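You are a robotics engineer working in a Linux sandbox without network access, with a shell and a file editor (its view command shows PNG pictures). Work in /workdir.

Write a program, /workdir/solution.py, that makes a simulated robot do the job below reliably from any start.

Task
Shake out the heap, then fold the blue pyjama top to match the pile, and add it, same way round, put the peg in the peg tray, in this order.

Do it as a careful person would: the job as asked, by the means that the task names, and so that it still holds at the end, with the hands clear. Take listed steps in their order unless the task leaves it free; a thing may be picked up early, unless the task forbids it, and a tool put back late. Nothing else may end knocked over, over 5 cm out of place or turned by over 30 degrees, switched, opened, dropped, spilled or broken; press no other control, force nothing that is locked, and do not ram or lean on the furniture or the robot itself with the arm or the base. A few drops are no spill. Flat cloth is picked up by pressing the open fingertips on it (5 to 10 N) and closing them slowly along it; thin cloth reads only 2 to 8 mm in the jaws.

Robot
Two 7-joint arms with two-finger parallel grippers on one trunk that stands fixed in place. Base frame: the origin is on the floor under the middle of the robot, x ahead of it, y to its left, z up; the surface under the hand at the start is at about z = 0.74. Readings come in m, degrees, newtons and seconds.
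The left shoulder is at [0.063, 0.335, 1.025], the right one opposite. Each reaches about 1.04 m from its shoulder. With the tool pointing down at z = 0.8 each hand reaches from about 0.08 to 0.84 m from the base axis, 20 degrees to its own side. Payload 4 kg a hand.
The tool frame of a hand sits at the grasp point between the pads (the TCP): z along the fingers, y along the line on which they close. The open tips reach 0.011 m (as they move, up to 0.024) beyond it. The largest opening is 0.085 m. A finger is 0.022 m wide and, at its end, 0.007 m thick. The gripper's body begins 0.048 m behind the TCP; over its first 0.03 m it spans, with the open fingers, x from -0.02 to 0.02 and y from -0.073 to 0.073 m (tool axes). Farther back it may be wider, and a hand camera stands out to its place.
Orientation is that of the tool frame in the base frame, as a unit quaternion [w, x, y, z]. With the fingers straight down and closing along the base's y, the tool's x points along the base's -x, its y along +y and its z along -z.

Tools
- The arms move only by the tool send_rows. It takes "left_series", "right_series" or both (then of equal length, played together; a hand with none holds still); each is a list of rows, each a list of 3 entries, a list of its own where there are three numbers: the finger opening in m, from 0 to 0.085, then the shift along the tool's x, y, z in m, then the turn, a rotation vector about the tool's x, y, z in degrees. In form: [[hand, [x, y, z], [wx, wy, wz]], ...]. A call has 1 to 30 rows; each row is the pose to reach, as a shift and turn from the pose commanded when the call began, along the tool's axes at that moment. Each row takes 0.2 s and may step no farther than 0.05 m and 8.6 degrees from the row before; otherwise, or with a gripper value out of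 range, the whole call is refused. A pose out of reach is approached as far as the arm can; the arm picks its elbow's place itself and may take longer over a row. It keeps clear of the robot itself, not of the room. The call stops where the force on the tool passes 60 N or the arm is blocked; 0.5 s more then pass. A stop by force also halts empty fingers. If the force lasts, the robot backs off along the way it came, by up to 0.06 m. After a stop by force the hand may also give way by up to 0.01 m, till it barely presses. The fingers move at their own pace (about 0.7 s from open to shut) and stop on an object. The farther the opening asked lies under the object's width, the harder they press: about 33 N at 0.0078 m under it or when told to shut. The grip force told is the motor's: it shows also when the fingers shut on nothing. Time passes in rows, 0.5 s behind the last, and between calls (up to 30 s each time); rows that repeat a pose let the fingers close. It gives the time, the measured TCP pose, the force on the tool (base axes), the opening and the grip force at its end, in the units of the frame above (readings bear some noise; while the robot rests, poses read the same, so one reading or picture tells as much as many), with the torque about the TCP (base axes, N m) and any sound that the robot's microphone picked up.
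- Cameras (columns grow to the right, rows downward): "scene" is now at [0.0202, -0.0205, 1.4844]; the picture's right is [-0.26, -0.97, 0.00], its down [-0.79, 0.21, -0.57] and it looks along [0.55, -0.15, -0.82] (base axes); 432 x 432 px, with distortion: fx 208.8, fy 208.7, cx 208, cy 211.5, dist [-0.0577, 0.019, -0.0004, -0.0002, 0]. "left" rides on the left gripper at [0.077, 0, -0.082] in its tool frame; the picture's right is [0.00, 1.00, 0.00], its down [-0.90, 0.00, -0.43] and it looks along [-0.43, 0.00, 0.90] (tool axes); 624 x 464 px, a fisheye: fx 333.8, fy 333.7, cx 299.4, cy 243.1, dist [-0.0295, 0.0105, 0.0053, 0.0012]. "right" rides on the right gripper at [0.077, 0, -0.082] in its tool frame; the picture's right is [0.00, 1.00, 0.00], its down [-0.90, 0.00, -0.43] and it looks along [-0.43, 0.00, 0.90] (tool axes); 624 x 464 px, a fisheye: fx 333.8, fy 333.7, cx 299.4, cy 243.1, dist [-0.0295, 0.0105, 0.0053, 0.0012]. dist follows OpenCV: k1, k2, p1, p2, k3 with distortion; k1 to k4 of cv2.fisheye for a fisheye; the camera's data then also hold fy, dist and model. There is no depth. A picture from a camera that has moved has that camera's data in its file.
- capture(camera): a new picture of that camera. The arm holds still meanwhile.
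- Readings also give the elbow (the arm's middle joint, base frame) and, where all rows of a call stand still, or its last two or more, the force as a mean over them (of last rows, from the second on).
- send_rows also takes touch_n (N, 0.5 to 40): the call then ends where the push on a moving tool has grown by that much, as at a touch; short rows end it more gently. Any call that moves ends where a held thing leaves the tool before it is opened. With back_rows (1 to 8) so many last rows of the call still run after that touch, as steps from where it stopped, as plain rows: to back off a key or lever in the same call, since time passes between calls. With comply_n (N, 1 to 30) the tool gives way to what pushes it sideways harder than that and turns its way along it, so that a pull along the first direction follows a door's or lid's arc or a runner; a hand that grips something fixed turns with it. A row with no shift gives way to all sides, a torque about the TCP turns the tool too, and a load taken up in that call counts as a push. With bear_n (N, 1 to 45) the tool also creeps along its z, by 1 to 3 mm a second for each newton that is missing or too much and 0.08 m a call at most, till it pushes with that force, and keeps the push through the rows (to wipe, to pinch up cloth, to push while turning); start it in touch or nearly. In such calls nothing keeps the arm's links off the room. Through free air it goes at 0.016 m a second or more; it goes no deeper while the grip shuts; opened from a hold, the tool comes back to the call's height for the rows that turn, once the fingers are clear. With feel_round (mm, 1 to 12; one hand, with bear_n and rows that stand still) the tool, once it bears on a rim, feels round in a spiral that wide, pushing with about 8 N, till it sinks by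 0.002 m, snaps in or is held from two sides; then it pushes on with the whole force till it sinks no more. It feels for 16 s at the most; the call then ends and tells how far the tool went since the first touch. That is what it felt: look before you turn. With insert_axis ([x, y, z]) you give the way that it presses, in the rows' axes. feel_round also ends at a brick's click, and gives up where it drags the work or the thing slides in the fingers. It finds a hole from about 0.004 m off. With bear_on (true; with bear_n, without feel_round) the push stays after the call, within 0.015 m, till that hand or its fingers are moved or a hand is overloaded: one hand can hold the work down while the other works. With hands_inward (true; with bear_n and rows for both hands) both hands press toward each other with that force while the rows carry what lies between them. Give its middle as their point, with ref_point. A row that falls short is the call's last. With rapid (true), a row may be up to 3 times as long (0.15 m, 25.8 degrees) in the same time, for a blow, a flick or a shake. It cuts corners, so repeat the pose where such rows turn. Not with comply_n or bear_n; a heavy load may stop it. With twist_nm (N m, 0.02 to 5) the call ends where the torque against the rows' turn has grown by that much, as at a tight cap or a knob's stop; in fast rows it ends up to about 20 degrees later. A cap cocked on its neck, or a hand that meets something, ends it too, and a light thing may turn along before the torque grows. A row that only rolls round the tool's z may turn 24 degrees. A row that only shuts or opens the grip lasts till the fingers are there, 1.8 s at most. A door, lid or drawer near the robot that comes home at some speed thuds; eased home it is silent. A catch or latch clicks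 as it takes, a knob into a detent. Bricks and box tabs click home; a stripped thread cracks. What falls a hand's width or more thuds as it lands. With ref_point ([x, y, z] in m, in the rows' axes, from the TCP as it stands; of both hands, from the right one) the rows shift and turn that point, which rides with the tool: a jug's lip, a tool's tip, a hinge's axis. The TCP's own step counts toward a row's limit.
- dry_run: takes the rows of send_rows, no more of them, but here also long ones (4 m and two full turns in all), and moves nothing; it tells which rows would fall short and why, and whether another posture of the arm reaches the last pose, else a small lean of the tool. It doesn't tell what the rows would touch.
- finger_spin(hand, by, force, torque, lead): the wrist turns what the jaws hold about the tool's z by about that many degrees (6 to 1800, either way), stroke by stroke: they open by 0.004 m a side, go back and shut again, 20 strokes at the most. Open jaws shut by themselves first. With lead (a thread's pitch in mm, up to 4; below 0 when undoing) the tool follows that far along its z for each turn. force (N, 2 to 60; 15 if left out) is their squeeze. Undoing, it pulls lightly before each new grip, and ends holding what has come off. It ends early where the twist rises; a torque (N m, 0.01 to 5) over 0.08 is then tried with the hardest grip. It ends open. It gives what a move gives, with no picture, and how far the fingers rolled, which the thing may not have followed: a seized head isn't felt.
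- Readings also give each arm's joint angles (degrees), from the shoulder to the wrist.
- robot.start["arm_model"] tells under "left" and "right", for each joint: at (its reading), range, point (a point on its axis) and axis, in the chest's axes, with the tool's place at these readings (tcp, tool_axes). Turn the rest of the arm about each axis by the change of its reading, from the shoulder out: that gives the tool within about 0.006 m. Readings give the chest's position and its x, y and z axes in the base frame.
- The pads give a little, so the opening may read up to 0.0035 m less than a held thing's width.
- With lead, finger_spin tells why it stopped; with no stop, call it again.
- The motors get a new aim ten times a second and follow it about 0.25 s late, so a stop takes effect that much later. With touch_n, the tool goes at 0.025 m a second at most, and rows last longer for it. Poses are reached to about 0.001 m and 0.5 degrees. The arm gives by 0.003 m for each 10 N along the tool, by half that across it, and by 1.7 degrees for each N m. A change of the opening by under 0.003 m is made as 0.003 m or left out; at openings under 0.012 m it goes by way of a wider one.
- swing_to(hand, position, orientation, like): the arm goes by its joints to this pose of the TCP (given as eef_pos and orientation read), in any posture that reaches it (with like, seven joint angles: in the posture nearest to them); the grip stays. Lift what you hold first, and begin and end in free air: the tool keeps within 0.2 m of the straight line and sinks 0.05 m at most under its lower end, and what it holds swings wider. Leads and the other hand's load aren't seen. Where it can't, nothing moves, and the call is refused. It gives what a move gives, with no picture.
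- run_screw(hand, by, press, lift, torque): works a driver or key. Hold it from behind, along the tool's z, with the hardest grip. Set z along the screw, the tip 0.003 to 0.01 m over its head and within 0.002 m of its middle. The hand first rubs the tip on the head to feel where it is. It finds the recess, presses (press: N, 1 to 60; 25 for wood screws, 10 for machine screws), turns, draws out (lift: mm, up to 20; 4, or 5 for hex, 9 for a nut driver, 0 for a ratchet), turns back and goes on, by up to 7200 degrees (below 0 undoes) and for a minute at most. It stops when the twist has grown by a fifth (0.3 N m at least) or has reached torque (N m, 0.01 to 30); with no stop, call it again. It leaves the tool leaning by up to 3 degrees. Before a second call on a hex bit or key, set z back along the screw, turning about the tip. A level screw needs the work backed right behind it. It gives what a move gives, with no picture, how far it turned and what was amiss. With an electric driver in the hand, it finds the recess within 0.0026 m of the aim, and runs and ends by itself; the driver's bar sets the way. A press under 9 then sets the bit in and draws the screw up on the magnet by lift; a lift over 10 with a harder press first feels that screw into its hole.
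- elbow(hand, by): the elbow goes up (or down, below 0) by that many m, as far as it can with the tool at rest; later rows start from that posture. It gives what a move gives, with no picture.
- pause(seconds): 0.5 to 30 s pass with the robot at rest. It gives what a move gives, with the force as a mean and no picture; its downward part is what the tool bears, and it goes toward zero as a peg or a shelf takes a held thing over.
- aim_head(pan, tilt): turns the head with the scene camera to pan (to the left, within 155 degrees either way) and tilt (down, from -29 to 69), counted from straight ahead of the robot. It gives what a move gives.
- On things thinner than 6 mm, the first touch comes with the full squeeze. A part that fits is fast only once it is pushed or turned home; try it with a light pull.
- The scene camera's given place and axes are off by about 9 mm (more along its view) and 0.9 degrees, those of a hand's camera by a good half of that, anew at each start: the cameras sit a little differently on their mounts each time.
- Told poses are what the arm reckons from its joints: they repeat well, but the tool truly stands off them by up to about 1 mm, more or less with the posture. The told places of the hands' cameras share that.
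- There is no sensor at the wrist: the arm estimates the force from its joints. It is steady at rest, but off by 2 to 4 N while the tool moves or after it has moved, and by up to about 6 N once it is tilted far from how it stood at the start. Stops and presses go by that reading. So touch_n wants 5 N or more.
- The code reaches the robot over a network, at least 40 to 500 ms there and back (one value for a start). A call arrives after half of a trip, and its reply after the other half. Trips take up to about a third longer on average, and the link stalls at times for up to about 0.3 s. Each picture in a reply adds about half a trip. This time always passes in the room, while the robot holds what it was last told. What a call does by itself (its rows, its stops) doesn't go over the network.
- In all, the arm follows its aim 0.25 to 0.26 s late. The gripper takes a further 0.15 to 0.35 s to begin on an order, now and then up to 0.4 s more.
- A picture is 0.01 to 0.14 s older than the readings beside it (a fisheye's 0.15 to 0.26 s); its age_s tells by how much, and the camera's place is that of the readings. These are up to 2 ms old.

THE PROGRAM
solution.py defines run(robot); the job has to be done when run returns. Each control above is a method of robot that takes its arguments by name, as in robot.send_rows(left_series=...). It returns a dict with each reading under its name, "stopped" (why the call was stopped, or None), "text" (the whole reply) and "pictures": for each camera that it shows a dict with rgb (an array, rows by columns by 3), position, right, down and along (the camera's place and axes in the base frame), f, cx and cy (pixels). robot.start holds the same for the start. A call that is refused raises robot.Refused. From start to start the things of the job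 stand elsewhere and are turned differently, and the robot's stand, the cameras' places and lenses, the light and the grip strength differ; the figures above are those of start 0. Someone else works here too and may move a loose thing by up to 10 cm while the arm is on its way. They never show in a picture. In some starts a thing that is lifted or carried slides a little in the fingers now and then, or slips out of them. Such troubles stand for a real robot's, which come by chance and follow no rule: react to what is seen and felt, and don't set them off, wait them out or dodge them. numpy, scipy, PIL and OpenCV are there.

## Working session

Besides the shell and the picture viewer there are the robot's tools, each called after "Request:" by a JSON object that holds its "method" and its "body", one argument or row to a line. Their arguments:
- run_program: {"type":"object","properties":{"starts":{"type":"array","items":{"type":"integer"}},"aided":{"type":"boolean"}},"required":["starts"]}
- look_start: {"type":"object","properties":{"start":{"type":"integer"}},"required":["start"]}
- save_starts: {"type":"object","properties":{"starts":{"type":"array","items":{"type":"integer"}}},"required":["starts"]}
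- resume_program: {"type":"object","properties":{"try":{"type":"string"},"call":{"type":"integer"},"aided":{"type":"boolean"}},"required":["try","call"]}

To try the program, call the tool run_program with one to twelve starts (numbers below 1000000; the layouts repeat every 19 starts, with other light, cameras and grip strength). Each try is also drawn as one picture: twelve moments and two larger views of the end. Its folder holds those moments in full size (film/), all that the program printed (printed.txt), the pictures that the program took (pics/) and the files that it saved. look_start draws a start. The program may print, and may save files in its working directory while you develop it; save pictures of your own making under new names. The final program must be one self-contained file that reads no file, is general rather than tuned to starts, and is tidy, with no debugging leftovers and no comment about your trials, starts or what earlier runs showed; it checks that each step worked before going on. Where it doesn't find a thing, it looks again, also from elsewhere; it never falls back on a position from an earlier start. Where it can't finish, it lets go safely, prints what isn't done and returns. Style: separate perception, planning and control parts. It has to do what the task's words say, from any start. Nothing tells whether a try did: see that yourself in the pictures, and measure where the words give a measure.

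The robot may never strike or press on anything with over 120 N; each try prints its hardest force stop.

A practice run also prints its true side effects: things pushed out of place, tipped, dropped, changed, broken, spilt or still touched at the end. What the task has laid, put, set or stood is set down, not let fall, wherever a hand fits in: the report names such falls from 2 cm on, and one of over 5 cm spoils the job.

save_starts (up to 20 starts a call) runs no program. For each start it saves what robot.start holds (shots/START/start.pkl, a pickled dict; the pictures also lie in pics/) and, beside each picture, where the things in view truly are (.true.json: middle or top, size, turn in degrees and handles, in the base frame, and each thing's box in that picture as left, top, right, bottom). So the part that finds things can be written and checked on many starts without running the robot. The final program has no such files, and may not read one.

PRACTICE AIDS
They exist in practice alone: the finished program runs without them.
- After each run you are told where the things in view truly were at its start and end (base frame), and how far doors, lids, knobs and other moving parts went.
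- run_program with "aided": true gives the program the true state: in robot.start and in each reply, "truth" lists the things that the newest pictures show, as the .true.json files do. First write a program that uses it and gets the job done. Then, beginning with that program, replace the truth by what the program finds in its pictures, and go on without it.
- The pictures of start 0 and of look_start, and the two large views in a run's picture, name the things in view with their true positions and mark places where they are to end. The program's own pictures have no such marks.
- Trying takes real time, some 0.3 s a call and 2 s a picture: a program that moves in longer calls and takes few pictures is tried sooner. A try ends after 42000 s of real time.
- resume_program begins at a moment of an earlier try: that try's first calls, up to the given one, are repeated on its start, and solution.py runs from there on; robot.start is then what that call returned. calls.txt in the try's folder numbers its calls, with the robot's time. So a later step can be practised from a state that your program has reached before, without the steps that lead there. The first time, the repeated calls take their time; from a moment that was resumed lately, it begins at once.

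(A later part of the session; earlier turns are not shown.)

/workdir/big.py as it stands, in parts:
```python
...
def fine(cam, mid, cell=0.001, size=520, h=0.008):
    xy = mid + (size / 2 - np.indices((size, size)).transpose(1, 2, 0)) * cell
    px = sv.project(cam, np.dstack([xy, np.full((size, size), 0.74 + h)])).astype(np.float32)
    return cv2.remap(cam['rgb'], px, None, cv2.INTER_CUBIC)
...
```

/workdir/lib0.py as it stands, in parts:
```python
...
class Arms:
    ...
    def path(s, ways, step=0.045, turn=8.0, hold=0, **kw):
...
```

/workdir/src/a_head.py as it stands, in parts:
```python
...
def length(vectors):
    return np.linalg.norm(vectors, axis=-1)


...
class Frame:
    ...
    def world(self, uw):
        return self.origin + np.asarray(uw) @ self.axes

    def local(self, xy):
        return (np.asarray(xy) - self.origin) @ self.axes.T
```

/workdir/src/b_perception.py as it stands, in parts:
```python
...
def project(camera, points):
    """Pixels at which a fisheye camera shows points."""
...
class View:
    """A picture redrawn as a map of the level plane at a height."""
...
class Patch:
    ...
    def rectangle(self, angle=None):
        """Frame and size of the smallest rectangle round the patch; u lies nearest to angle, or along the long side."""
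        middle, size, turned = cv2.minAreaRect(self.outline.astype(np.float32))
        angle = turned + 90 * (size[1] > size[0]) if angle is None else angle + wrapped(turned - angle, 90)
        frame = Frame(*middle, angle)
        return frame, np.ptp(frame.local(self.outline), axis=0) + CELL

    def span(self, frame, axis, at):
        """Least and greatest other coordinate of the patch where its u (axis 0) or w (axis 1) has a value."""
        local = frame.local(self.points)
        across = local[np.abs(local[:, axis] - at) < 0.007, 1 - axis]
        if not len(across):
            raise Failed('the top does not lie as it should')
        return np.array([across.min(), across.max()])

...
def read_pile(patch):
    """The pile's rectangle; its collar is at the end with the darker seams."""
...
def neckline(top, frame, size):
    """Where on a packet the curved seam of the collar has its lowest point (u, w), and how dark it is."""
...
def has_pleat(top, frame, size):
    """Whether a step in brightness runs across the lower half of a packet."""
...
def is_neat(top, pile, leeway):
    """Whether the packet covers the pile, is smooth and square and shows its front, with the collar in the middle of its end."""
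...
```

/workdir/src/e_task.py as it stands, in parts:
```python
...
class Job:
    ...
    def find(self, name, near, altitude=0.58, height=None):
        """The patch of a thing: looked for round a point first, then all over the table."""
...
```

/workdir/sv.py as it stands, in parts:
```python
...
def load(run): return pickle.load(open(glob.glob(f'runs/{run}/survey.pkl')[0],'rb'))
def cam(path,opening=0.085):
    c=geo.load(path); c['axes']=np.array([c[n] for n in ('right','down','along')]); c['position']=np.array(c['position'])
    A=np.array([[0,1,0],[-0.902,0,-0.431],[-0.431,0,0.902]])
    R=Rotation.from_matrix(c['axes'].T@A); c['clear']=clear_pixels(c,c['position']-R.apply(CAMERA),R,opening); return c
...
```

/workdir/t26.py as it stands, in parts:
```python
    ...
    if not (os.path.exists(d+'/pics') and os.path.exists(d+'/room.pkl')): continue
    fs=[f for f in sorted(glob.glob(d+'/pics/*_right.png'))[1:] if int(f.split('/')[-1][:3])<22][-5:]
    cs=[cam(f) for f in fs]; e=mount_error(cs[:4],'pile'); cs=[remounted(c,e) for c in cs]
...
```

```bash
cd /workdir && sed -n 900,1297p solution.py
```

```text
                return
            posture = self.arms[hand].posture(position[None], Rotation.concatenate([rotation]), np.array([10.0]))[0]
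        self.call('swing_to', hand=hand, position=position.tolist(),
                  orientation=np.roll(rotation.as_quat(), 1).tolist(), like=posture.tolist())
        self.aim[hand] = self.measured(hand)
        if not self.is_at(hand, pose, 0.01, 3):
            raise Failed(f'the {hand} arm was stopped on its way')

    def rest_pose(self, hand):
        return self.arms[hand].vantage(np.array([0.42, 0.4 * SIDE[hand]]), 0.5, pitch=10)

    def go(self, goals):
        """Swing the hands to (pose, posture) goals; a hand without one rests at its side. If one is in the way, it gives room."""
        rests = [(hand, (self.rest_pose(hand), None)) for hand in HANDS]
        idle = [rest for rest in rests if rest[0] not in goals]
        busy = sorted(goals.items(), key=lambda goal: -goal[1][0][0][0])
        orders = [idle + busy, busy[::-1] + idle, rests + busy, rests[::-1] + busy[::-1]]
        for order in orders:
            try:
                for hand, goal in order:
                    self.swing(hand, *goal)
                return
            except Failed:
                if order is orders[-1]:
                    raise

    def look_from(self, hand, pose):
        self.go({hand: (pose, None)})
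        self.set_opening({hand: OPEN})
        return self.picture(hand)

    def send(self, rows, **options):
        """Play rows of (position, rotation, opening) per hand. Returns whether they ran to their end."""
        for first in range(0, len(next(iter(rows.values()))), 30):
            parts = {hand: series[first:first + 30] for hand, series in rows.items()}
            arguments = {}
            for hand, part in parts.items():
                origin, back = self.aim[hand][0], self.aim[hand][1].inv()
                arguments[hand + '_series'] = [
                    [float(opening), back.apply(position - origin).tolist(), (back * rotation).as_rotvec(degrees=True).tolist()]
                    for position, rotation, opening in part]
            stopped = self.call('send_rows', **arguments, **options)['stopped']
            arrived = not stopped
            for hand, part in parts.items():
                position, rotation, self.opening[hand] = part[-1]
                if 'bear_n' in options and not stopped:
                    push = rotation.apply(UP)
                    self.aim[hand] = position + push * ((self.measured(hand)[0] - position) @ push + 0.002), rotation
                else:
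                    arrived &= self.is_at(hand, part[-1], 0.025, 12)
                    self.aim[hand] = (position, rotation) if self.is_at(hand, part[-1]) and not stopped else self.measured(hand)
            if not arrived:
                return False
        return True

    def move(self, poses, step=0.045, opening=None, **options):
        """Take hands together in straight lines through their lists of poses."""
        rows = {hand: [] for hand in poses}
        last = {hand: self.aim[hand] for hand in poses}
        for goals in zip(*poses.values()):
            legs = {hand: (goal[0] - last[hand][0], (last[hand][1].inv() * goal[1]).as_rotvec())
                    for hand, goal in zip(poses, goals)}
            count = max(int(max(length(shift) / step, np.degrees(length(turn)) / 8)) + 1 for shift, turn in legs.values())
            for hand, (shift, turn) in legs.items():
                rows[hand] += [(last[hand][0] + shift * t, last[hand][1] * Rotation.from_rotvec(turn * t),
                                self.opening[hand] if opening is None else opening) for t in np.arange(1, count + 1) / count]
            last = dict(zip(poses, goals))
        return self.send(rows, **options)

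    def shift(self, shifts, **options):
        return self.move({hand: [(self.aim[hand][0] + by, self.aim[hand][1])] for hand, by in shifts.items()}, **options)

    def set_opening(self, openings):
        rows = {hand: [(*self.aim[hand], opening)] for hand, opening in openings.items() if abs(opening - self.opening[hand]) > 0.002}
        if rows:
            self.send(rows)

    def reach(self, routes, opening):
        self.set_opening(dict.fromkeys(routes, opening))
        self.go({hand: (route.poses[0], route.posture) for hand, route in routes.items()})

    def pinch(self, poses, opening):
        """Press the open fingertips on the cloth and close them slowly along it."""
        self.set_opening(dict.fromkeys(poses, opening))
        if not self.move({hand: [pose] for hand, pose in poses.items()}, step=0.03):
            raise Failed('a hand was stopped on its way down to the cloth')
        self.send({hand: [(*self.aim[hand], opening * share) for share in (1, 1, 0.75, 0.5, 0.25, 0)] for hand in poses}, bear_n=7)

    def pick_up(self, routes, opening, step=0.045, thinnest=0.0):
        """Pinch the cloth and begin to carry it. Where a hand has no hold, or too few layers, it pinches anew."""
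        self.reach(routes, opening)
        for wider in (0, 0.007, 0.014):
            self.pinch({hand: route.poses[1] for hand, route in routes.items() if not self.holds(hand)}, opening + wider)
            self.set_opening({hand: opening for hand in routes if self.holds(hand) and self.width(hand) < thinnest})
            if all(map(self.holds, routes)):
                with suppress(Failed):
                    return self.carry(routes, 2, 3, step)
                self.move({hand: [(route.poses[1][0] + 0.01 * UP, route.poses[1][1])] for hand, route in routes.items()}, step)
            if all(map(self.holds, routes)):
                break
            self.shift({hand: 0.025 * UP for hand in routes if not self.holds(hand)})
        raise Failed('the cloth could not be picked up')

    def carry(self, routes, first, last=-1, step=0.045):
        """Follow a part of the routes with a load."""
        arrived = self.move({hand: route.poses[first:last] for hand, route in routes.items()}, step)
        self.check_hold(routes)
        if not arrived:
            raise Failed('the hands were stopped with their load')

    def check_hold(self, hands):
        for hand in hands:
            if not self.holds(hand):
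                raise Failed(f'the {hand} hand lost its hold')

    def shake(self, hands, stroke):
        self.send({hand: [(self.aim[hand][0] + np.multiply(stroke, out), self.aim[hand][1], 0) for out in (1, 1, 0, 0) * 2]
                   for hand in hands}, rapid=True)
        self.check_hold(hands)

    def stretch(self, routes, index):
        """Part the hands toward a pose of their routes till the cloth is taut. Gives the gap between them."""
        self.move({hand: [route.poses[index]] for hand, route in routes.items()}, step=0.003, touch_n=5)
        self.check_hold(routes)
        return length(fingertips(self.aim['left']) - fingertips(self.aim['right']))

    def release(self, routes, opening=0.032, stroke=None):
        """Open, stroke the cloth's edge flat if asked, draw the fingers back along their length and rise."""
        self.set_opening(dict.fromkeys(routes, opening))
        if stroke is not None:
            self.shift(dict.fromkeys(routes, np.r_[stroke, 0]), step=0.015)
        self.move({hand: [(self.aim[hand][0] - 0.035 * self.aim[hand][1].apply(UP), self.aim[hand][1]), route.poses[-1]]
                   for hand, route in routes.items()})

    def fold_over(self, routes, direction, opening):
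        """Take an edge of the cloth and lay it over."""
        self.pick_up(routes, opening, step=0.025)
        self.carry(routes, 3, step=0.03)
        self.release(routes, 0.022, 0.012 * unit(direction))

    def raise_hand(self, hand, height):
        """Bring the fingertips straight up to a height, if they are lower."""
        rise = TABLE_Z + height - fingertips(self.measured(hand))[2]
        if rise > 0.005:
            self.shift({hand: rise * UP})

    def lower_to(self, hand, tip):
        """Bring the fingertips to a point, with the fingers as upright as they reach."""
        rotation = fingers_down([heading(self.aim[hand][1].apply([0, 1, 0])) - 90])
        rotation = self.arms[hand].within_reach(tip, rotation)[0]
        return tip - TIP * rotation.apply(UP), rotation


# ------------------------------------------------------------------------------------------ task

SHAKES, FOLDS = 30, 8    # how often these are tried at most
PATIENCE = 3000          # seconds after which the top is not folded anew


class Job:
    """The steps of the job; each looks at what it did before the next begins."""

    VIEWPOINTS = np.array([(0.45, 0.1), (0.45, -0.35), (0.45, 0.4), (0.45, -0.6), (0.7, 0.2), (0.7, -0.4), (0.3, -0.1)])

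    def __init__(self, robot):
        self.hands = Hands(robot)
        self.room = self.planner = None

    def find(self, name, near, altitude=0.58, height=None):
        """The patch of a thing: looked for round a point first, then all over the table."""
        found = None
        for xy in (np.asarray(near), *self.VIEWPOINTS):
            for _ in range(3):
                hand = 'left' if xy[1] > (-0.08 if name == 'top' else 0.08) else 'right'
                camera = self.hands.look_from(hand, self.hands.arms[hand].vantage(xy + (0, 0.02 * SIDE[hand]), altitude))
                patch = View(camera, height or LOOKS[name].height).find(name)
                if not patch:
                    break
                found = patch if not found or patch.whole or patch.area > found.area else found
                if patch.whole and length(patch.middle - xy) < 0.3 * altitude:
                    return patch
                xy = patch.better_viewpoint()
            if found:
                return found
            altitude = 0.58
        raise Failed(f'the {name} is nowhere to be seen')

    def calibrate(self, hand, name, xy, others):
        """Learn how a hand's camera sits from views of a thing and from other poses. Gives the corrected pictures."""
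        arm = self.hands.arms[hand]
        xy = xy + 0.04 * unit(heading(arm.shoulder[:2] - xy))
        poses = others + [camera_pose(xy, 0.45, 180 + arm.side * turn) for turn in (70, -110)]
        cameras = [self.hands.look_from(hand, pose) for pose in poses]
        self.hands.mount_error[hand] = mount_error(cameras, name)
        return [remounted(camera, self.hands.mount_error[hand]) for camera in cameras]

    def survey(self):
        """Calibrate both hand cameras and map the table."""
        left, right = (self.hands.arms[hand] for hand in HANDS)
        xy = self.find('pile', self.VIEWPOINTS[1]).middle
        cameras = self.calibrate('right', 'pile', xy, [right.vantage(xy + (dx, 0), 0.45, pitch=5) for dx in (-0.07, 0.12)])
        piles = [View(camera, LOOKS['pile'].height).find('pile') for camera in cameras]
        if not all(piles):
            raise Failed('the pile does not show from all sides')
        pile = read_pile(self.find('pile', piles[-1].middle, 0.45, outline_height(*piles[:2])))
        xy = self.find('top', self.VIEWPOINTS[0]).middle
        cameras = self.calibrate('left', 'top', xy, [left.vantage(xy + (0.14, 0.12), 0.55), left.vantage(xy - (0.14, 0), 0.45, pitch=0)])
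        views = [View(camera, 0) for camera in cameras]
        edge = np.vstack([view.table_edge() for view in views])
        if not len(edge):
            raise Failed("the table's edge does not show")
        self.room = Room(np.median(edge[:, 0]), views[0].sharp_outlines() | views[-1].sharp_outlines(), pile)
        self.planner = Planner(self.hands.arms, self.room)

    def look(self):
        return self.find('top', self.room.spot(self.room.depth - 0.22))

    def look_at_pile(self):
        pile = self.room.pile
        self.room.pile = read_pile(self.find('pile', pile.frame.origin, 0.45, pile.patch.view.height))

    def let_go(self):
        """Lay down the cloth that the hands hold, over the lane, and lift them clear."""
        hands = self.hands
        holding = [hand for hand in HANDS if hands.holds(hand)]
        empty = [hand for hand in HANDS if hand not in holding]
        hands.set_opening({hand: 0.04 for hand in empty if hands.opening[hand] < 0.03})
        for hand in empty:
            hands.raise_hand(hand, 0.17)
        tips = {hand: fingertips(hands.measured(hand)) for hand in holding}
        if any(tip[2] - TABLE_Z > self.room.support(tip[:2]) + 0.04 for tip in tips.values()):
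            middle = np.mean(list(tips.values()), 0)
            for hand in empty:
                hands.shift({hand: (0, 0.15 * SIDE[hand], 0)})
                with suppress(Failed):
                    hands.swing(hand, hands.rest_pose(hand))
            stations = above(self.room.spot(0.35), max(middle[2] - TABLE_Z, 0.3)), above(self.room.spot(0.15), 0.03)
            hands.move({hand: [hands.lower_to(hand, station + (tip - middle) * (0.6, 0.6, 0)) for station in stations]
                        for hand, tip in tips.items()})
        hands.set_opening(dict.fromkeys(holding, 0.04))
        for hand in holding:
            hands.raise_hand(hand, 0.17)

    def shake_out(self, kind, routes):
        """Lift the top, shake it and lay it down again."""
        hands = self.hands
        hands.pick_up(routes, 0.03 if kind == 'hem' else 0.033)
        hanging = 4 if kind == 'tip' else 5
        hands.carry(routes, 3, hanging)
        if kind not in ('tip', 'hem'):
            routes = narrowed(routes, hands.stretch(routes, hanging))
            hanging += 1
        hands.shake(routes, (0.05, 0, -0.03) if kind == 'hem' else (0, 0, -0.1))
        hands.carry(routes, hanging)
        hands.release(routes)

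    def spread_out(self):
        """Shake the top out till it lies flat on its front, collar toward the robot. Gives its patch and frame."""
        done = []
        for attempt in range(SHAKES):
            try:
                lie = Lie(self.look())
                body = done and ready_to_fold(self.planner, lie, np.interp(attempt, (8, 14, 22), (0.912, 0.8, 0.35)))
                if body:
                    return lie.top, body
                kind, routes = plan_shake(self.planner, lie, done)
                done.append(kind)
                self.shake_out(kind, routes)
            except Failed:
                self.let_go()
        raise Failed('the top never lay flat')

    def leeway(self):
        """The share of the tolerances that a packet may use: less while there is time to fold it anew."""
        return np.interp(self.hands.reading['time_s'] / PATIENCE, (0.5, 0.9), (0.75, 0.95))

    def fold(self, top, body):
        """Fold the sides in and the hem up. Gives the packet's patch and the heading of its collar."""
        along = np.linspace(0.04, 0.36, 9)
        crease = self.room.pile.size[1] / 2 - np.interp(along, (0, 0.32), TUCK)
        for side in (1, -1):
            routes = self.planner.routes(ways_to_fold_side(self.room, top, body, side))
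            self.hands.fold_over(routes, body.angle - 90 * side, EDGE_PINCH[0])
            top = self.look()
            if side == 1:
                body = fit_body(top, body, side)[0]
            beyond = [(side * top.span(body, 0, u)).max() for u in along] - crease
            if beyond.max() > 0.024 or beyond.min() < -0.028:
                raise Failed('a side did not fold in straight')
        routes = self.planner.routes(ways_to_fold_in_half(top, body))
        self.hands.fold_over(routes, body.angle, DEEP_PINCH[0])
        top = self.find('top', body.world((0.33, 0)), 0.5, 0.015)
        if not is_square(top, body.angle, self.room.pile.size - 0.011, self.leeway()):    # it spreads a little when it is carried
            raise Failed('the packet is not square')
        return top, body.angle

    def add_to_pile(self, top, collar):
        """Lay the packet on the pile, and lay it anew while it is not square on it."""
        hands, pile, aim = self.hands, self.room.pile, np.zeros(2)
        for _ in range(3):
            routes = self.planner.routes(ways_to_pile(self.room, top, *top.rectangle(collar), aim))
            collar = pile.frame.angle
            hands.pick_up(routes, FOLD_PINCH[0], step=0.025, thinnest=0.0045)
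            hands.carry(routes, 3, 5, step=0.025)
            hands.carry(routes, 5, step=0.03)
            hands.release(routes, stroke=-0.02 * unit(collar))
            top = self.find('top', pile.frame.origin, 0.45, pile.height + 0.008)
            if not is_neat(top, pile, self.leeway()):
                raise Failed('the packet does not lie neatly on the pile')
            edges = pile.frame.local(top.outline)
            edges = np.array([edges.min(0) + pile.size / 2, edges.max(0) - pile.size / 2])
            if np.abs(edges).max() < self.leeway() * OFF_PILE:
                return
            aim = aim - 0.7 * edges.mean(0).clip(-0.03, 0.03)
        raise Failed('the packet does not lie square on the pile')

    def fold_and_pile(self):
        self.survey()
        for attempts_left in range(FOLDS - 1, -1, -1):
            flat = self.spread_out()
            try:
                packet = self.fold(*flat)
                self.look_at_pile()
                return self.add_to_pile(*packet)
            except Failed:
                if not attempts_left or self.hands.reading['time_s'] > PATIENCE:
                    raise
                self.let_go()

    def move_peg(self, peg, tray):
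        """Take the peg and set it down in the tray, looking last thing before each descent."""
        hands = self.hands
        routes = self.planner.routes(ways_for_peg(peg, tray))
        (hand, route), = routes.items()
        _, grip, lifted, _, floor, _ = route.poses
        hands.reach(routes, 0.05)
        if not View(hands.picture(hand), peg.view.height).still_shows('peg', peg):
            raise Failed('the peg has been moved')
        hands.move({hand: [(grip[0] + 0.025 * UP, grip[1])]})
        hands.move({hand: [grip]}, step=0.005, touch_n=8)
        if not hands.is_at(hand, grip, 0.006, 3):
            raise Failed('the fingers met something over the peg')
        hands.set_opening({hand: 0})
        try:
            if not 0.008 < hands.width(hand) < 0.028:
                raise Failed('the fingers missed the peg')
            hands.carry(routes, 2, 4, step=0.03)
            if not View(hands.picture(hand), tray.view.height).still_shows('tray', tray):
                raise Failed('the tray has been moved')
            if not self.set_down(hand, floor):
                raise Failed('the peg met something over the tray')
        except Failed:
            if hands.holds(hand):
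                hands.raise_hand(hand, 0.075)
                hands.move({hand: [lifted]}, step=0.03)
                self.set_down(hand, grip)
            raise
        hands.release(routes, 0.036)

    def set_down(self, hand, pose):
        """Lower the peg till it rests. Returns whether it got down to the table or to a thin floor on it."""
        self.hands.move({hand: [(pose[0] + 0.04 * UP, pose[1])]}, step=0.02)
        for _ in range(2):
            self.hands.move({hand: [pose]}, step=0.005, touch_n=6)
            if self.hands.is_at(hand, pose, 0.009, 3):
                return True
        return False

    def put_peg_away(self):
        peg, tray, problem = (self.VIEWPOINTS[1],) * 2 + (None,)
        for _ in range(8):
            patches = self.find('tray', tray, 0.4), self.find('peg', peg, 0.4)
            tray, peg = (patch.middle for patch in patches)
            if (sample(patches[0].distance, patches[1].outline) < 0).all():
                return
            try:
                self.move_peg(*patches[::-1])
                peg = tray
            except Failed as failure:
                problem = failure
                self.hands.set_opening({hand: 0.036 for hand in HANDS if self.hands.opening[hand] == 0})
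                self.let_go()
        raise Failed(f'the peg is not in the tray: {problem}')


def run(robot):
    job = Job(robot)
    steps = [('shaking out the top, folding it and adding it to the pile', job.fold_and_pile),
             ('putting the peg in its tray', job.put_peg_away)]
    try:
        while steps:
            steps[0][1]()
            steps.pop(0)
    except Failed as failure:
        print(f'Not done: {"; ".join(name for name, _ in steps)} ({failure}).')
    with suppress(Failed):
        job.let_go()
        job.hands.go({})
```

```bash
cd /workdir && for s in 105 106 112; do echo == $s; ls runs/038_start$s/pics | grep png | tail -14 | while read f; do python3 -c "
import json,sys
j=json.load(open('runs/038_start$s/pics/${f%.png}.json')); print('$f',j['position'])"; done; done; cat sv.py big.py
```

```text
== 105
616_left.png [0.4837, 0.1224, 1.3198]
630_left.png [0.484, 0.1209, 1.3203]
645_left.png [0.4834, 0.1222, 1.3211]
659_left.png [0.4097, 0.1139, 1.241]
663_right.png [0.4761, -0.2532, 1.1895]
679_right.png [0.4754, -0.2535, 1.1893]
681_right.png [0.4489, -0.3693, 1.1388]
683_right.png [0.6712, -0.4635, 1.1394]
685_right.png [0.4499, -0.3698, 1.1393]
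687_right.png [0.5998, -0.4984, 1.1389]
690_right.png [0.6328, -0.5178, 1.0338]
695_right.png [0.803, -0.4298, 0.9362]
702_right.png [0.6756, -0.4637, 1.1391]
703_right.png [0.6756, -0.4637, 1.1391]
== 106
419_left.png [0.491, 0.246, 1.3207]
435_left.png [0.4887, 0.2054, 1.3217]
449_left.png [0.4898, 0.2055, 1.3203]
464_left.png [0.4895, 0.2049, 1.3206]
479_left.png [0.4136, 0.207, 1.2409]
483_right.png [0.4578, -0.1803, 1.1889]
499_right.png [0.4581, -0.1807, 1.1892]
501_right.png [0.4494, -0.3697, 1.1385]
503_right.png [0.6784, -0.4587, 1.1392]
505_right.png [0.4493, -0.3694, 1.1392]
508_right.png [0.4791, -0.4787, 1.0341]
513_right.png [0.8116, -0.4517, 0.9372]
520_right.png [0.6738, -0.4584, 1.1395]
521_right.png [0.6738, -0.4584, 1.1395]
== 112
191_left.png [0.5108, 0.1929, 1.3212]
193_left.png [0.5287, 0.2927, 1.3213]
209_left.png [0.5113, 0.1922, 1.3206]
225_left.png [0.4347, 0.1943, 1.2409]
230_right.png [0.4718, -0.1998, 1.1886]
246_right.png [0.4713, -0.1993, 1.1888]
248_right.png [0.4491, -0.3695, 1.1397]
250_right.png [0.6865, -0.4268, 1.1393]
252_right.png [0.4487, -0.3695, 1.1394]
255_right.png [0.5553, -0.4357, 1.1387]
258_right.png [0.6285, -0.3835, 1.0186]
263_right.png [0.7753, -0.3918, 0.9194]
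270_right.png [0.6864, -0.4268, 1.1392]
271_right.png [0.6864, -0.4268, 1.1393]
import pickle,sys,glob,cv2,json,numpy as np,geo
exec(''.join(open(f).read() for f in sorted(glob.glob('src/[a-c]_*.py'))))
np.set_printoptions(precision=3, suppress=True, linewidth=200, legacy='1.25')
def load(run): return pickle.load(open(glob.glob(f'runs/{run}/survey.pkl')[0],'rb'))
def cam(path,opening=0.085):
    c=geo.load(path); c['axes']=np.array([c[n] for n in ('right','down','along')]); c['position']=np.array(c['position'])
    A=np.array([[0,1,0],[-0.902,0,-0.431],[-0.431,0,0.902]])
    R=Rotation.from_matrix(c['axes'].T@A); c['clear']=clear_pixels(c,c['position']-R.apply(CAMERA),R,opening); return c
def px(xy): return tuple(((CORNER-np.asarray(xy)[:2])/CELL)[::-1].round().astype(int).tolist())
def lefts(pat): return [f for f in sorted(glob.glob(f'runs/{pat}/pics/*_left.png')) if '000_' not in f and geo.load(f)['position'][2]>1.25]
"""big.py RUN n n n...: enlarged looks with truth corners -> view/a.png"""
import sys, glob, cv2, numpy as np, pickle, re, json
import sv
def truth_of(d, n):
    last = None
    for l in open(d + '/log.txt'):
        if ' cap ' in l and '{' in l: last = json.loads(l[l.index('{'):])
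        if l.startswith('LOOK %d ' % n): return last
def fine(cam, mid, cell=0.001, size=520, h=0.008):
    xy = mid + (size / 2 - np.indices((size, size)).transpose(1, 2, 0)) * cell
    px = sv.project(cam, np.dstack([xy, np.full((size, size), 0.74 + h)])).astype(np.float32)
    return cv2.remap(cam['rgb'], px, None, cv2.INTER_CUBIC)
if __name__ == '__main__':
    d = glob.glob('runs/' + sys.argv[1] + '*')[0]; ims = []
    for n in map(int, sys.argv[2:]):
        cam = pickle.load(open(glob.glob(d + '/look_%02d_*.pkl' % n)[0], 'rb'))
        p = sv.View(cam, 0.004).find('top'); mid = (p.outline.min(0) + p.outline.max(0)) / 2
        im = np.ascontiguousarray(fine(cam, mid)[..., ::-1]); im = np.clip((im.astype(float) - 40) * 1.35, 0, 255).astype(np.uint8)
        t = truth_of(d, n)
        if t:
            for c, name in zip(t['own_corners'] + [t['neck']], ['H', 'H', 's', 's', 'n']):
                q = tuple(int(v) for v in (260 - (np.array(c[:2]) - mid) / 0.001)[::-1]); cv2.circle(im, q, 3, (0, 0, 255), -1); cv2.putText(im, '%s%d' % (name, round((c[2] - 0.74) * 1000)), (q[0] + 4, q[1] - 4), 0, 0.45, (0, 0, 200), 1)
        cv2.putText(im, str(n), (5, 20), 0, 0.7, (0, 0, 255), 2); ims.append(im)
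    while len(ims) % 3: ims.append(ims[0] * 0)
    cv2.imwrite('view/a.png', np.vstack([np.hstack(ims[i:i + 3]) for i in range(0, len(ims), 3)]))
```

```bash
cd /workdir && cat > u1.py <<'EOF'
"""un-aided runs: all looks at the packet on the pile. u1.py RUN"""
from sv import *
import re,os
from big import fine
from multiprocessing import Pool
def one(d):
    out=[]; pile=None
    for f in sorted(glob.glob(d+'/pics/*_right.png'))[1:]:
        j=json.load(open(f[:-4]+'.json'))
        if abs(j['position'][2]-1.19)>0.028: continue
        c=cam(f); top=View(c,0.057).find('top')
        if not (pile and top and length(top.middle-pile.frame.origin)<0.08):
            p=View(c,0.037).find('pile')
            if p and p.whole and p.area>0.03: pile=read_pile(p)
            continue
        frame,size=top.rectangle(pile.frame.angle); (u,w),dk=neckline(top,frame,size)
        sides = np.abs([top.span(frame, 0, x) for x in np.linspace(-0.4, 0.35, 16) * size[0]])
        e=pile.frame.local(top.outline); e=np.r_[e.min(0)+pile.size/2,e.max(0)-pile.size/2]; name=d.split('start')[1]+':'+os.path.basename(f)[:3]
        txt=f'{name} size {size} turn {frame.angle-pile.frame.angle:.0f} fill {top.area/size.prod():.2f} bulge {(sides-np.median(sides,0)).max(0)} neck depth {size[0]/2-u:.3f} w {w:.3f} dark {dk:.3f} edges {(e*1000).round().astype(int)} pleat {has_pleat(top,frame,size)} neat {is_neat(top,pile,0.75)}'
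        im=np.ascontiguousarray(fine(c,top.middle,0.0006,h=0.065)[...,::-1]); im=np.clip((im.astype(float)-40)*1.35,0,255).astype(np.uint8); cv2.putText(im,name,(5,20),0,0.7,(0,0,255),2)
        out.append((txt,im))
    return out
if __name__=='__main__':
    R=Pool(4).map(one,sorted(glob.glob('runs/'+sys.argv[1]+'*')))
    for r in R:
        for t,i in r: print(t,'FINAL' if t==r[-1][0] else '')
    for f,ims in (('a',[r[-1][1] for r in R if r]),('b',[i for r in R for t,i in r[:-1]])):
        while len(ims)%3: ims.append(ims[0]*0)
        if ims: cv2.imwrite(f'view/{f}.png',np.vstack([np.hstack(ims[i:i+3]) for i in range(0,len(ims),3)]))
EOF
python3 u1.py 038
```

```text
101:275 size [0.232 0.188] turn -2 fill 0.87 bulge [0.005 0.004] neck depth 0.043 w -0.004 dark 0.052 edges [ 7  0  8 -1] pleat False neat True FINAL
102:187 size [0.227 0.189] turn 1 fill 0.89 bulge [0.009 0.003] neck depth 0.047 w 0.006 dark 0.050 edges [ 5 -3  7  0] pleat False neat True FINAL
103:208 size [0.226 0.194] turn -4 fill 0.87 bulge [0.009 0.007] neck depth 0.055 w -0.006 dark 0.047 edges [  0 -15   3  -5] pleat False neat True FINAL
104:249 size [0.23  0.198] turn -0 fill 0.91 bulge [0.004 0.004] neck depth 0.041 w -0.006 dark 0.059 edges [ 1 -7  3  4] pleat False neat True FINAL
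105:337 size [0.231 0.163] turn 3 fill 0.92 bulge [0.003 0.002] neck depth 0.055 w 0.014 dark 0.064 edges [-3 17  4  0] pleat False neat False 
105:511 size [0.224 0.181] turn -7 fill 0.90 bulge [0.003 0.007] neck depth 0.045 w -0.020 dark 0.056 edges [  5 -14   2 -11] pleat True neat False 
105:679 size [0.234 0.189] turn -3 fill 0.89 bulge [0.006 0.007] neck depth 0.053 w 0.000 dark 0.052 edges [ 0 -6  4 -1] pleat False neat True FINAL
106:253 size [0.222 0.176] turn 4 fill 0.86 bulge [0.012 0.002] neck depth 0.051 w 0.010 dark 0.053 edges [-6  8 -2 -3] pleat True neat False 
106:499 size [0.232 0.185] turn 4 fill 0.85 bulge [0.01  0.004] neck depth 0.065 w 0.012 dark 0.042 edges [ 1 10 10  9] pleat False neat True FINAL
107:798 size [0.235 0.196] turn 0 fill 0.89 bulge [0.007 0.006] neck depth 0.055 w 0.008 dark 0.058 edges [ 1 -6  4 -1] pleat False neat True FINAL
108:480 size [0.233 0.166] turn 3 fill 0.91 bulge [0.003 0.003] neck depth 0.051 w 0.030 dark 0.034 edges [-2 13  7 -3] pleat False neat False 
108:633 size [0.228 0.176] turn -6 fill 0.87 bulge [0.006 0.004] neck depth 0.053 w -0.016 dark 0.049 edges [-1 -4  3 -7] pleat False neat False 
108:825 size [0.235 0.188] turn 1 fill 0.91 bulge [0.002 0.002] neck depth 0.061 w 0.018 dark 0.050 edges [ 9  0 15  4] pleat False neat False FINAL
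109:220 size [0.235 0.18 ] turn -5 fill 0.91 bulge [0.003 0.002] neck depth 0.053 w -0.004 dark 0.052 edges [ 0 -8 12 -6] pleat True neat False 
109:435 size [0.219 0.18 ] turn -1 fill 0.89 bulge [0.001 0.005] neck depth 0.077 w -0.002 dark 0.047 edges [ -3   8 -15   1] pleat False neat True FINAL
110:239 size [0.216 0.187] turn -1 fill 0.90 bulge [0.007 0.002] neck depth 0.051 w 0.010 dark 0.040 edges [ 6 -5 -1 -2] pleat False neat True FINAL
111:203 size [0.226 0.199] turn 2 fill 0.89 bulge [0.005 0.001] neck depth 0.053 w -0.002 dark 0.061 edges [-5 -3 -4  9] pleat False neat True FINAL
112:246 size [0.225 0.189] turn 1 fill 0.88 bulge [0.006 0.008] neck depth 0.051 w 0.004 dark 0.041 edges [-1  0  3  6] pleat False neat True FINAL
```

View /workdir/view/a.png

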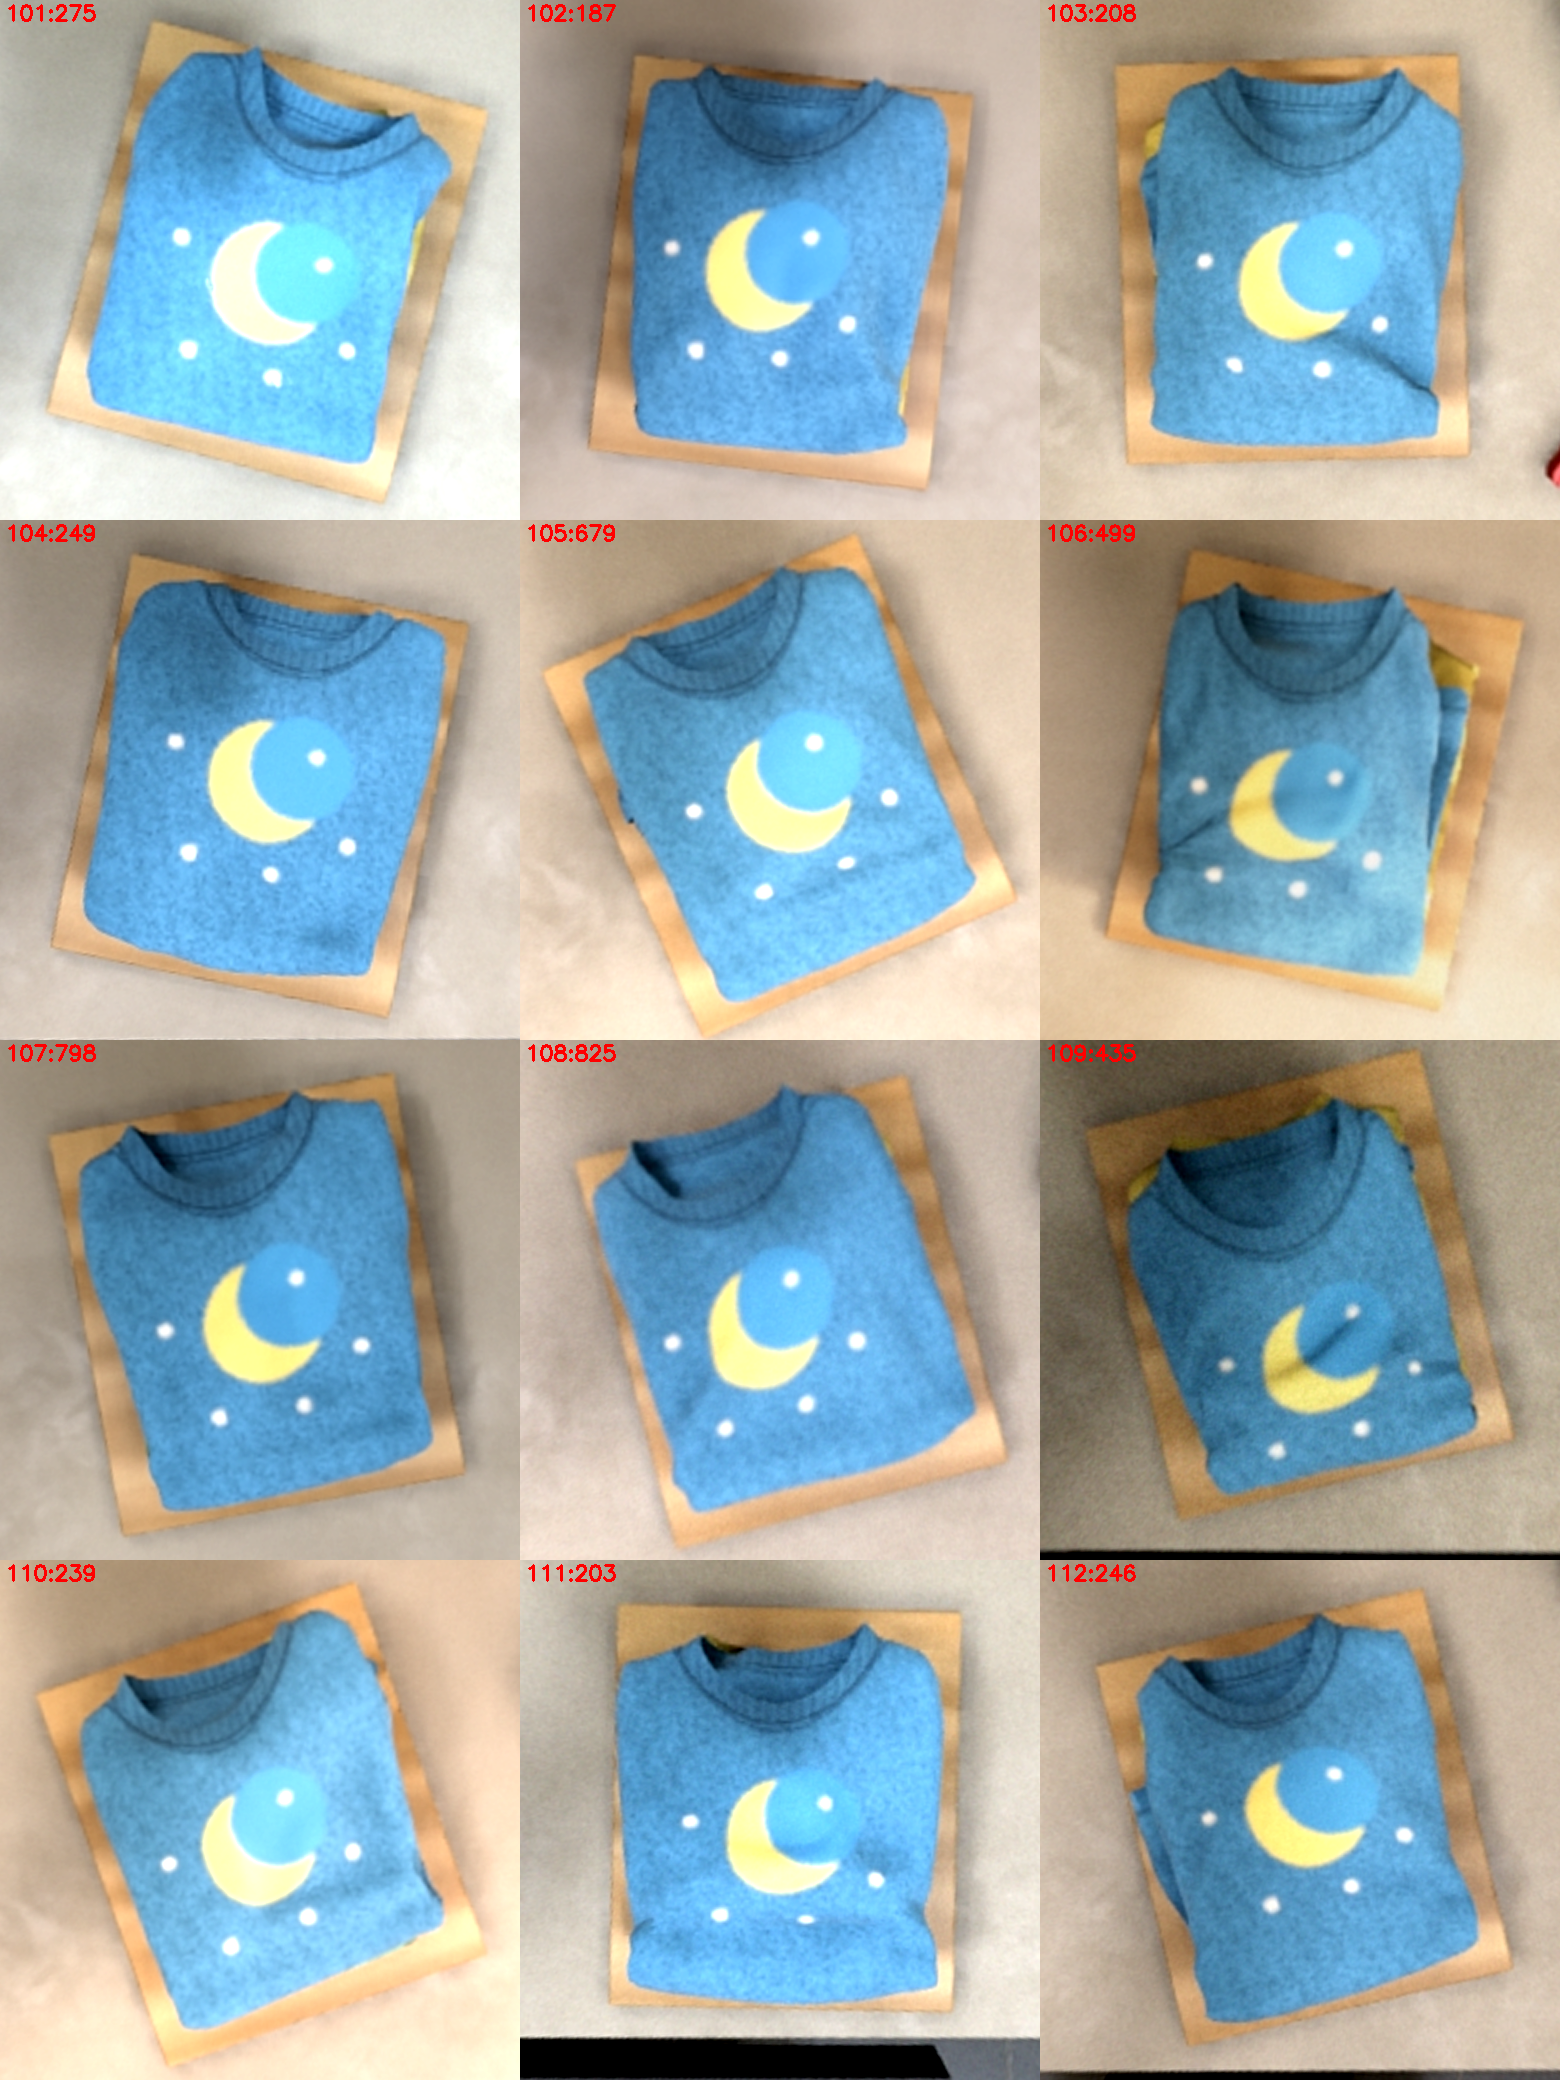

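```bash
cd /workdir && cat > u3.py <<'EOF'
from sv import *
ims=[]
for s,before,after in (('106','483','499'),('112','230','246'),('103',None,'208')):
    d=f'runs/038_start{s}/pics/'
    if before is None: before=[f for f in sorted(glob.glob(d+'*_right.png')) if int(f[-13:-10])<int(after)][-1][-13:-10]
    pile=read_pile(View(cam(d+before+'_right.png'),0.037).find('pile')); c=cam(d+after+'_right.png')
    top=View(c,0.057).find('top'); frame,size=top.rectangle(pile.frame.angle)
    n=640; cell=0.00045
    uw=(n/2-np.indices((n,n)).transpose(1,2,0))*cell
    p=project(c,np.dstack([pile.frame.world(uw),np.full((n,n),0.74+0.06)])).astype(np.float32)
    im=np.ascontiguousarray(cv2.remap(c['rgb'],p,None,cv2.INTER_CUBIC)[...,::-1]); im=np.clip((im.astype(float)-40)*1.35,0,255).astype(np.uint8)
    for k in range(-14,15):
        for j in range(-14,15): cv2.circle(im,(int(n/2+k*0.01/cell),int(n/2+j*0.01/cell)),1,(0,0,255),-1)
    cv2.putText(im,s,(5,20),0,0.7,(0,0,255),2); ims.append(im)
cv2.imwrite('view/a.png',np.hstack(ims))
EOF
python3 u3.py
```

```text
(no output)
```

View /workdir/view/a.png

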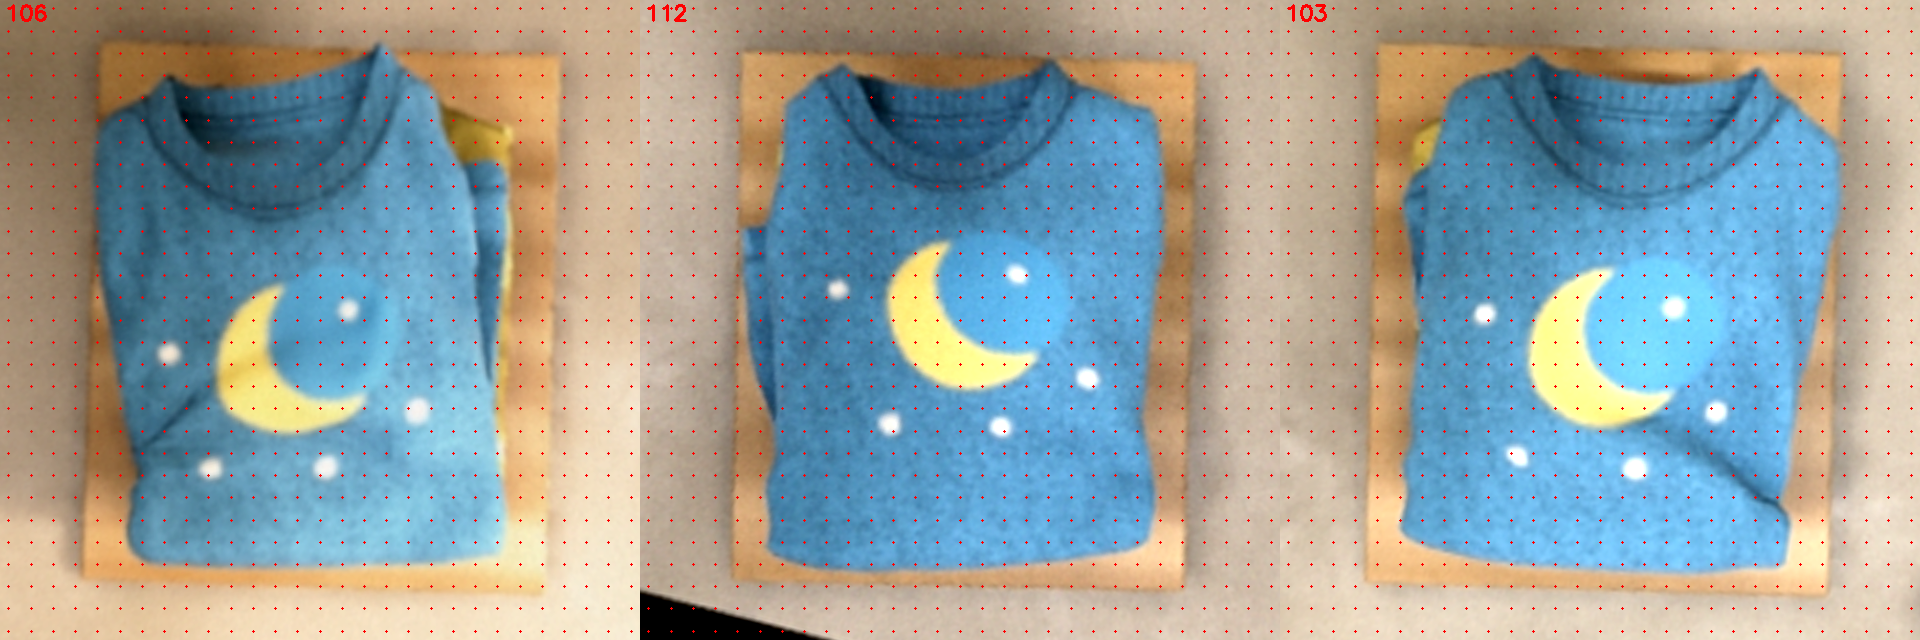

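```bash
cd /workdir && for f in t3[1-8].py u2.py; do echo "== $f: $(head -1 $f | cut -c1-200)"; done; cat u2.py; ls runs | cut -d_ -f1 | uniq -c | tail -12; head -30 runs/038_start112/calls.txt | cut -c1-220; nproc
```

```text
== t31.py: """edges of the strip and of the packet on the pile, measured from the collar's middle"""
== t32.py: """bias of the frames used for the side folds, and of the creases"""
== t33.py: """what the sleeve crease depends on"""
== t34.py: """true neck offset against the measured one, on the pile; and on the flat top"""
== t35.py: """hem corners: left-positive offsets from the neck line, in the strip, the packet and on the pile"""
== t36.py: """collar centring against the true neck"""
== t37.py: """collars of the flat tops beside those on the pile"""
== t38.py: """quality of the lie after each shake"""
== u2.py: """u2.py RUN: all pictures of the top in an un-aided run -> view/a.png"""
"""u2.py RUN: all pictures of the top in an un-aided run -> view/a.png"""
from sv import *
import os
from big import fine
from multiprocessing import Pool
def one(f):
    c=cam(f)
    try: v=View(c,0.004)
    except Failed: return
    top=v.find('top')
    if not top or c['position'][2]<1.16: return
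    im=np.ascontiguousarray(fine(c,(top.outline.min(0)+top.outline.max(0))/2,0.0026,size=220)[...,::-1]); t=''
    if top.area>0.09 and top.whole: t='%.2f'%fit_body(top,Lie(top).frame)[1]
    cv2.putText(im,'%s %.0f %s'%(os.path.basename(f)[:5],top.area*1000,t),(3,14),0,0.5,(0,0,255),1); return im
if __name__=='__main__':
    ims=[i for i in Pool(4).map(one,[f for f in sorted(glob.glob('runs/'+sys.argv[1]+'/pics/*t.png')) if int(os.path.basename(f)[:3])>30]) if i is not None]
    while len(ims)%8: ims.append(ims[0]*0)
    cv2.imwrite('view/%s.png'%(sys.argv[2] if len(sys.argv)>2 else 'a'),np.vstack([np.hstack(ims[i:i+8]) for i in range(0,len(ims),8)]))
     10 027
     12 028
      1 029
      1 030
      1 031
      1 032
     12 033
      1 034
      1 035
      1 036
     12 037
     12 038
1 3.5 s swing_to
2 7.2 s swing_to
3 7.2 s capture
4 9.8 s swing_to
5 9.8 s capture
6 11.8 s swing_to
7 11.9 s capture
8 14.2 s swing_to
9 14.3 s capture
10 24.7 s swing_to
11 24.8 s capture
12 36.2 s swing_to
13 36.3 s capture
14 38.8 s swing_to
15 38.9 s capture
16 41.2 s swing_to
17 44.1 s swing_to
18 44.2 s capture
19 46.3 s swing_to
20 46.4 s capture
21 49.1 s swing_to
22 49.1 s capture
23 59.2 s swing_to
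24 59.3 s capture
25 70.3 s swing_to
26 70.4 s capture
27 72.2 s swing_to
28 72.3 s capture
29 74.5 s send_rows
30 77.4 s swing_to
2
```

```bash
cd /workdir && sed -n 188,250p runs/038_start112/calls.txt | cut -c1-200; ls old | tail -20; for r in 035 036 037; do echo; echo "=== $r vs 038"; [ -d old/src_$r ] && diff <(cat old/src_$r/[a-f]_*.py) <(cat old/src_038/[a-f]_*.py) | grep -n -i -E "tuck|travel|crease|fold_way|ways_to_pile|0\.053" | cut -c1-220; done
```

```text
188 606.7 s swing_to
189 608.9 s swing_to
190 610.4 s send_rows
191 610.5 s capture
192 612.0 s send_rows
193 614.8 s swing_to
194 626.6 s swing_to
195 628.4 s send_rows
196 637.7 s send_rows
197 639.5 s send_rows
198 645.4 s send_rows
199 649.1 s send_rows
200 650.5 s send_rows
201 651.6 s send_rows
202 653.9 s send_rows
203 660.8 s swing_to
204 667.8 s swing_to
205 669.5 s send_rows
206 669.6 s capture
207 672.8 s swing_to
208 672.8 s capture
209 676.0 s swing_to
210 676.0 s capture
211 679.2 s swing_to
212 679.3 s capture
213 681.1 s swing_to
214 681.1 s capture
215 682.4 s send_rows
216 687.6 s swing_to
217 687.6 s capture
218 689.0 s send_rows
219 690.8 s send_rows
220 692.2 s send_rows
221 694.5 s send_rows
222 694.5 s capture
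223 695.5 s send_rows
224 698.2 s send_rows
225 699.5 s send_rows
226 701.7 s send_rows
227 707.6 s swing_to
228 709.2 s send_rows
229 709.2 s capture
230 709.4 s capture
231 711.9 s swing_to
dev0.py
dev1.py
dev2.py
dev3.py
devmodel.py
run.py
solution_038.py
src_018
src_020
src_025
src_027
src_028
src_033
src_037
src_038

=== 035 vs 038

=== 036 vs 038

=== 037 vs 038
2:> TUCK = 0.019, -0.003                       # how far inside the pile's width a side is folded, at the hem and at the sleeve
5:< TUCKS = {1: (0.018, 0.001), -1: (0.009, -0.008)}
54:<     for u, tuck, release, play in zip((0.028, sleeve), TUCKS[side], (0.02, 0.028), (30, 60)):
56:>     for u, tuck, release, play in zip((0.028, sleeve), TUCK, (0.02, 0.028), (30, 60)):
81:<         for side, tucks in TUCKS.items():
83:>         crease = self.room.pile.size[1] / 2 - np.interp(along, (0, 0.32), TUCK)
86:<             crease = self.room.pile.size[1] / 2 - np.interp(along, (0, 0.32), tucks)
```

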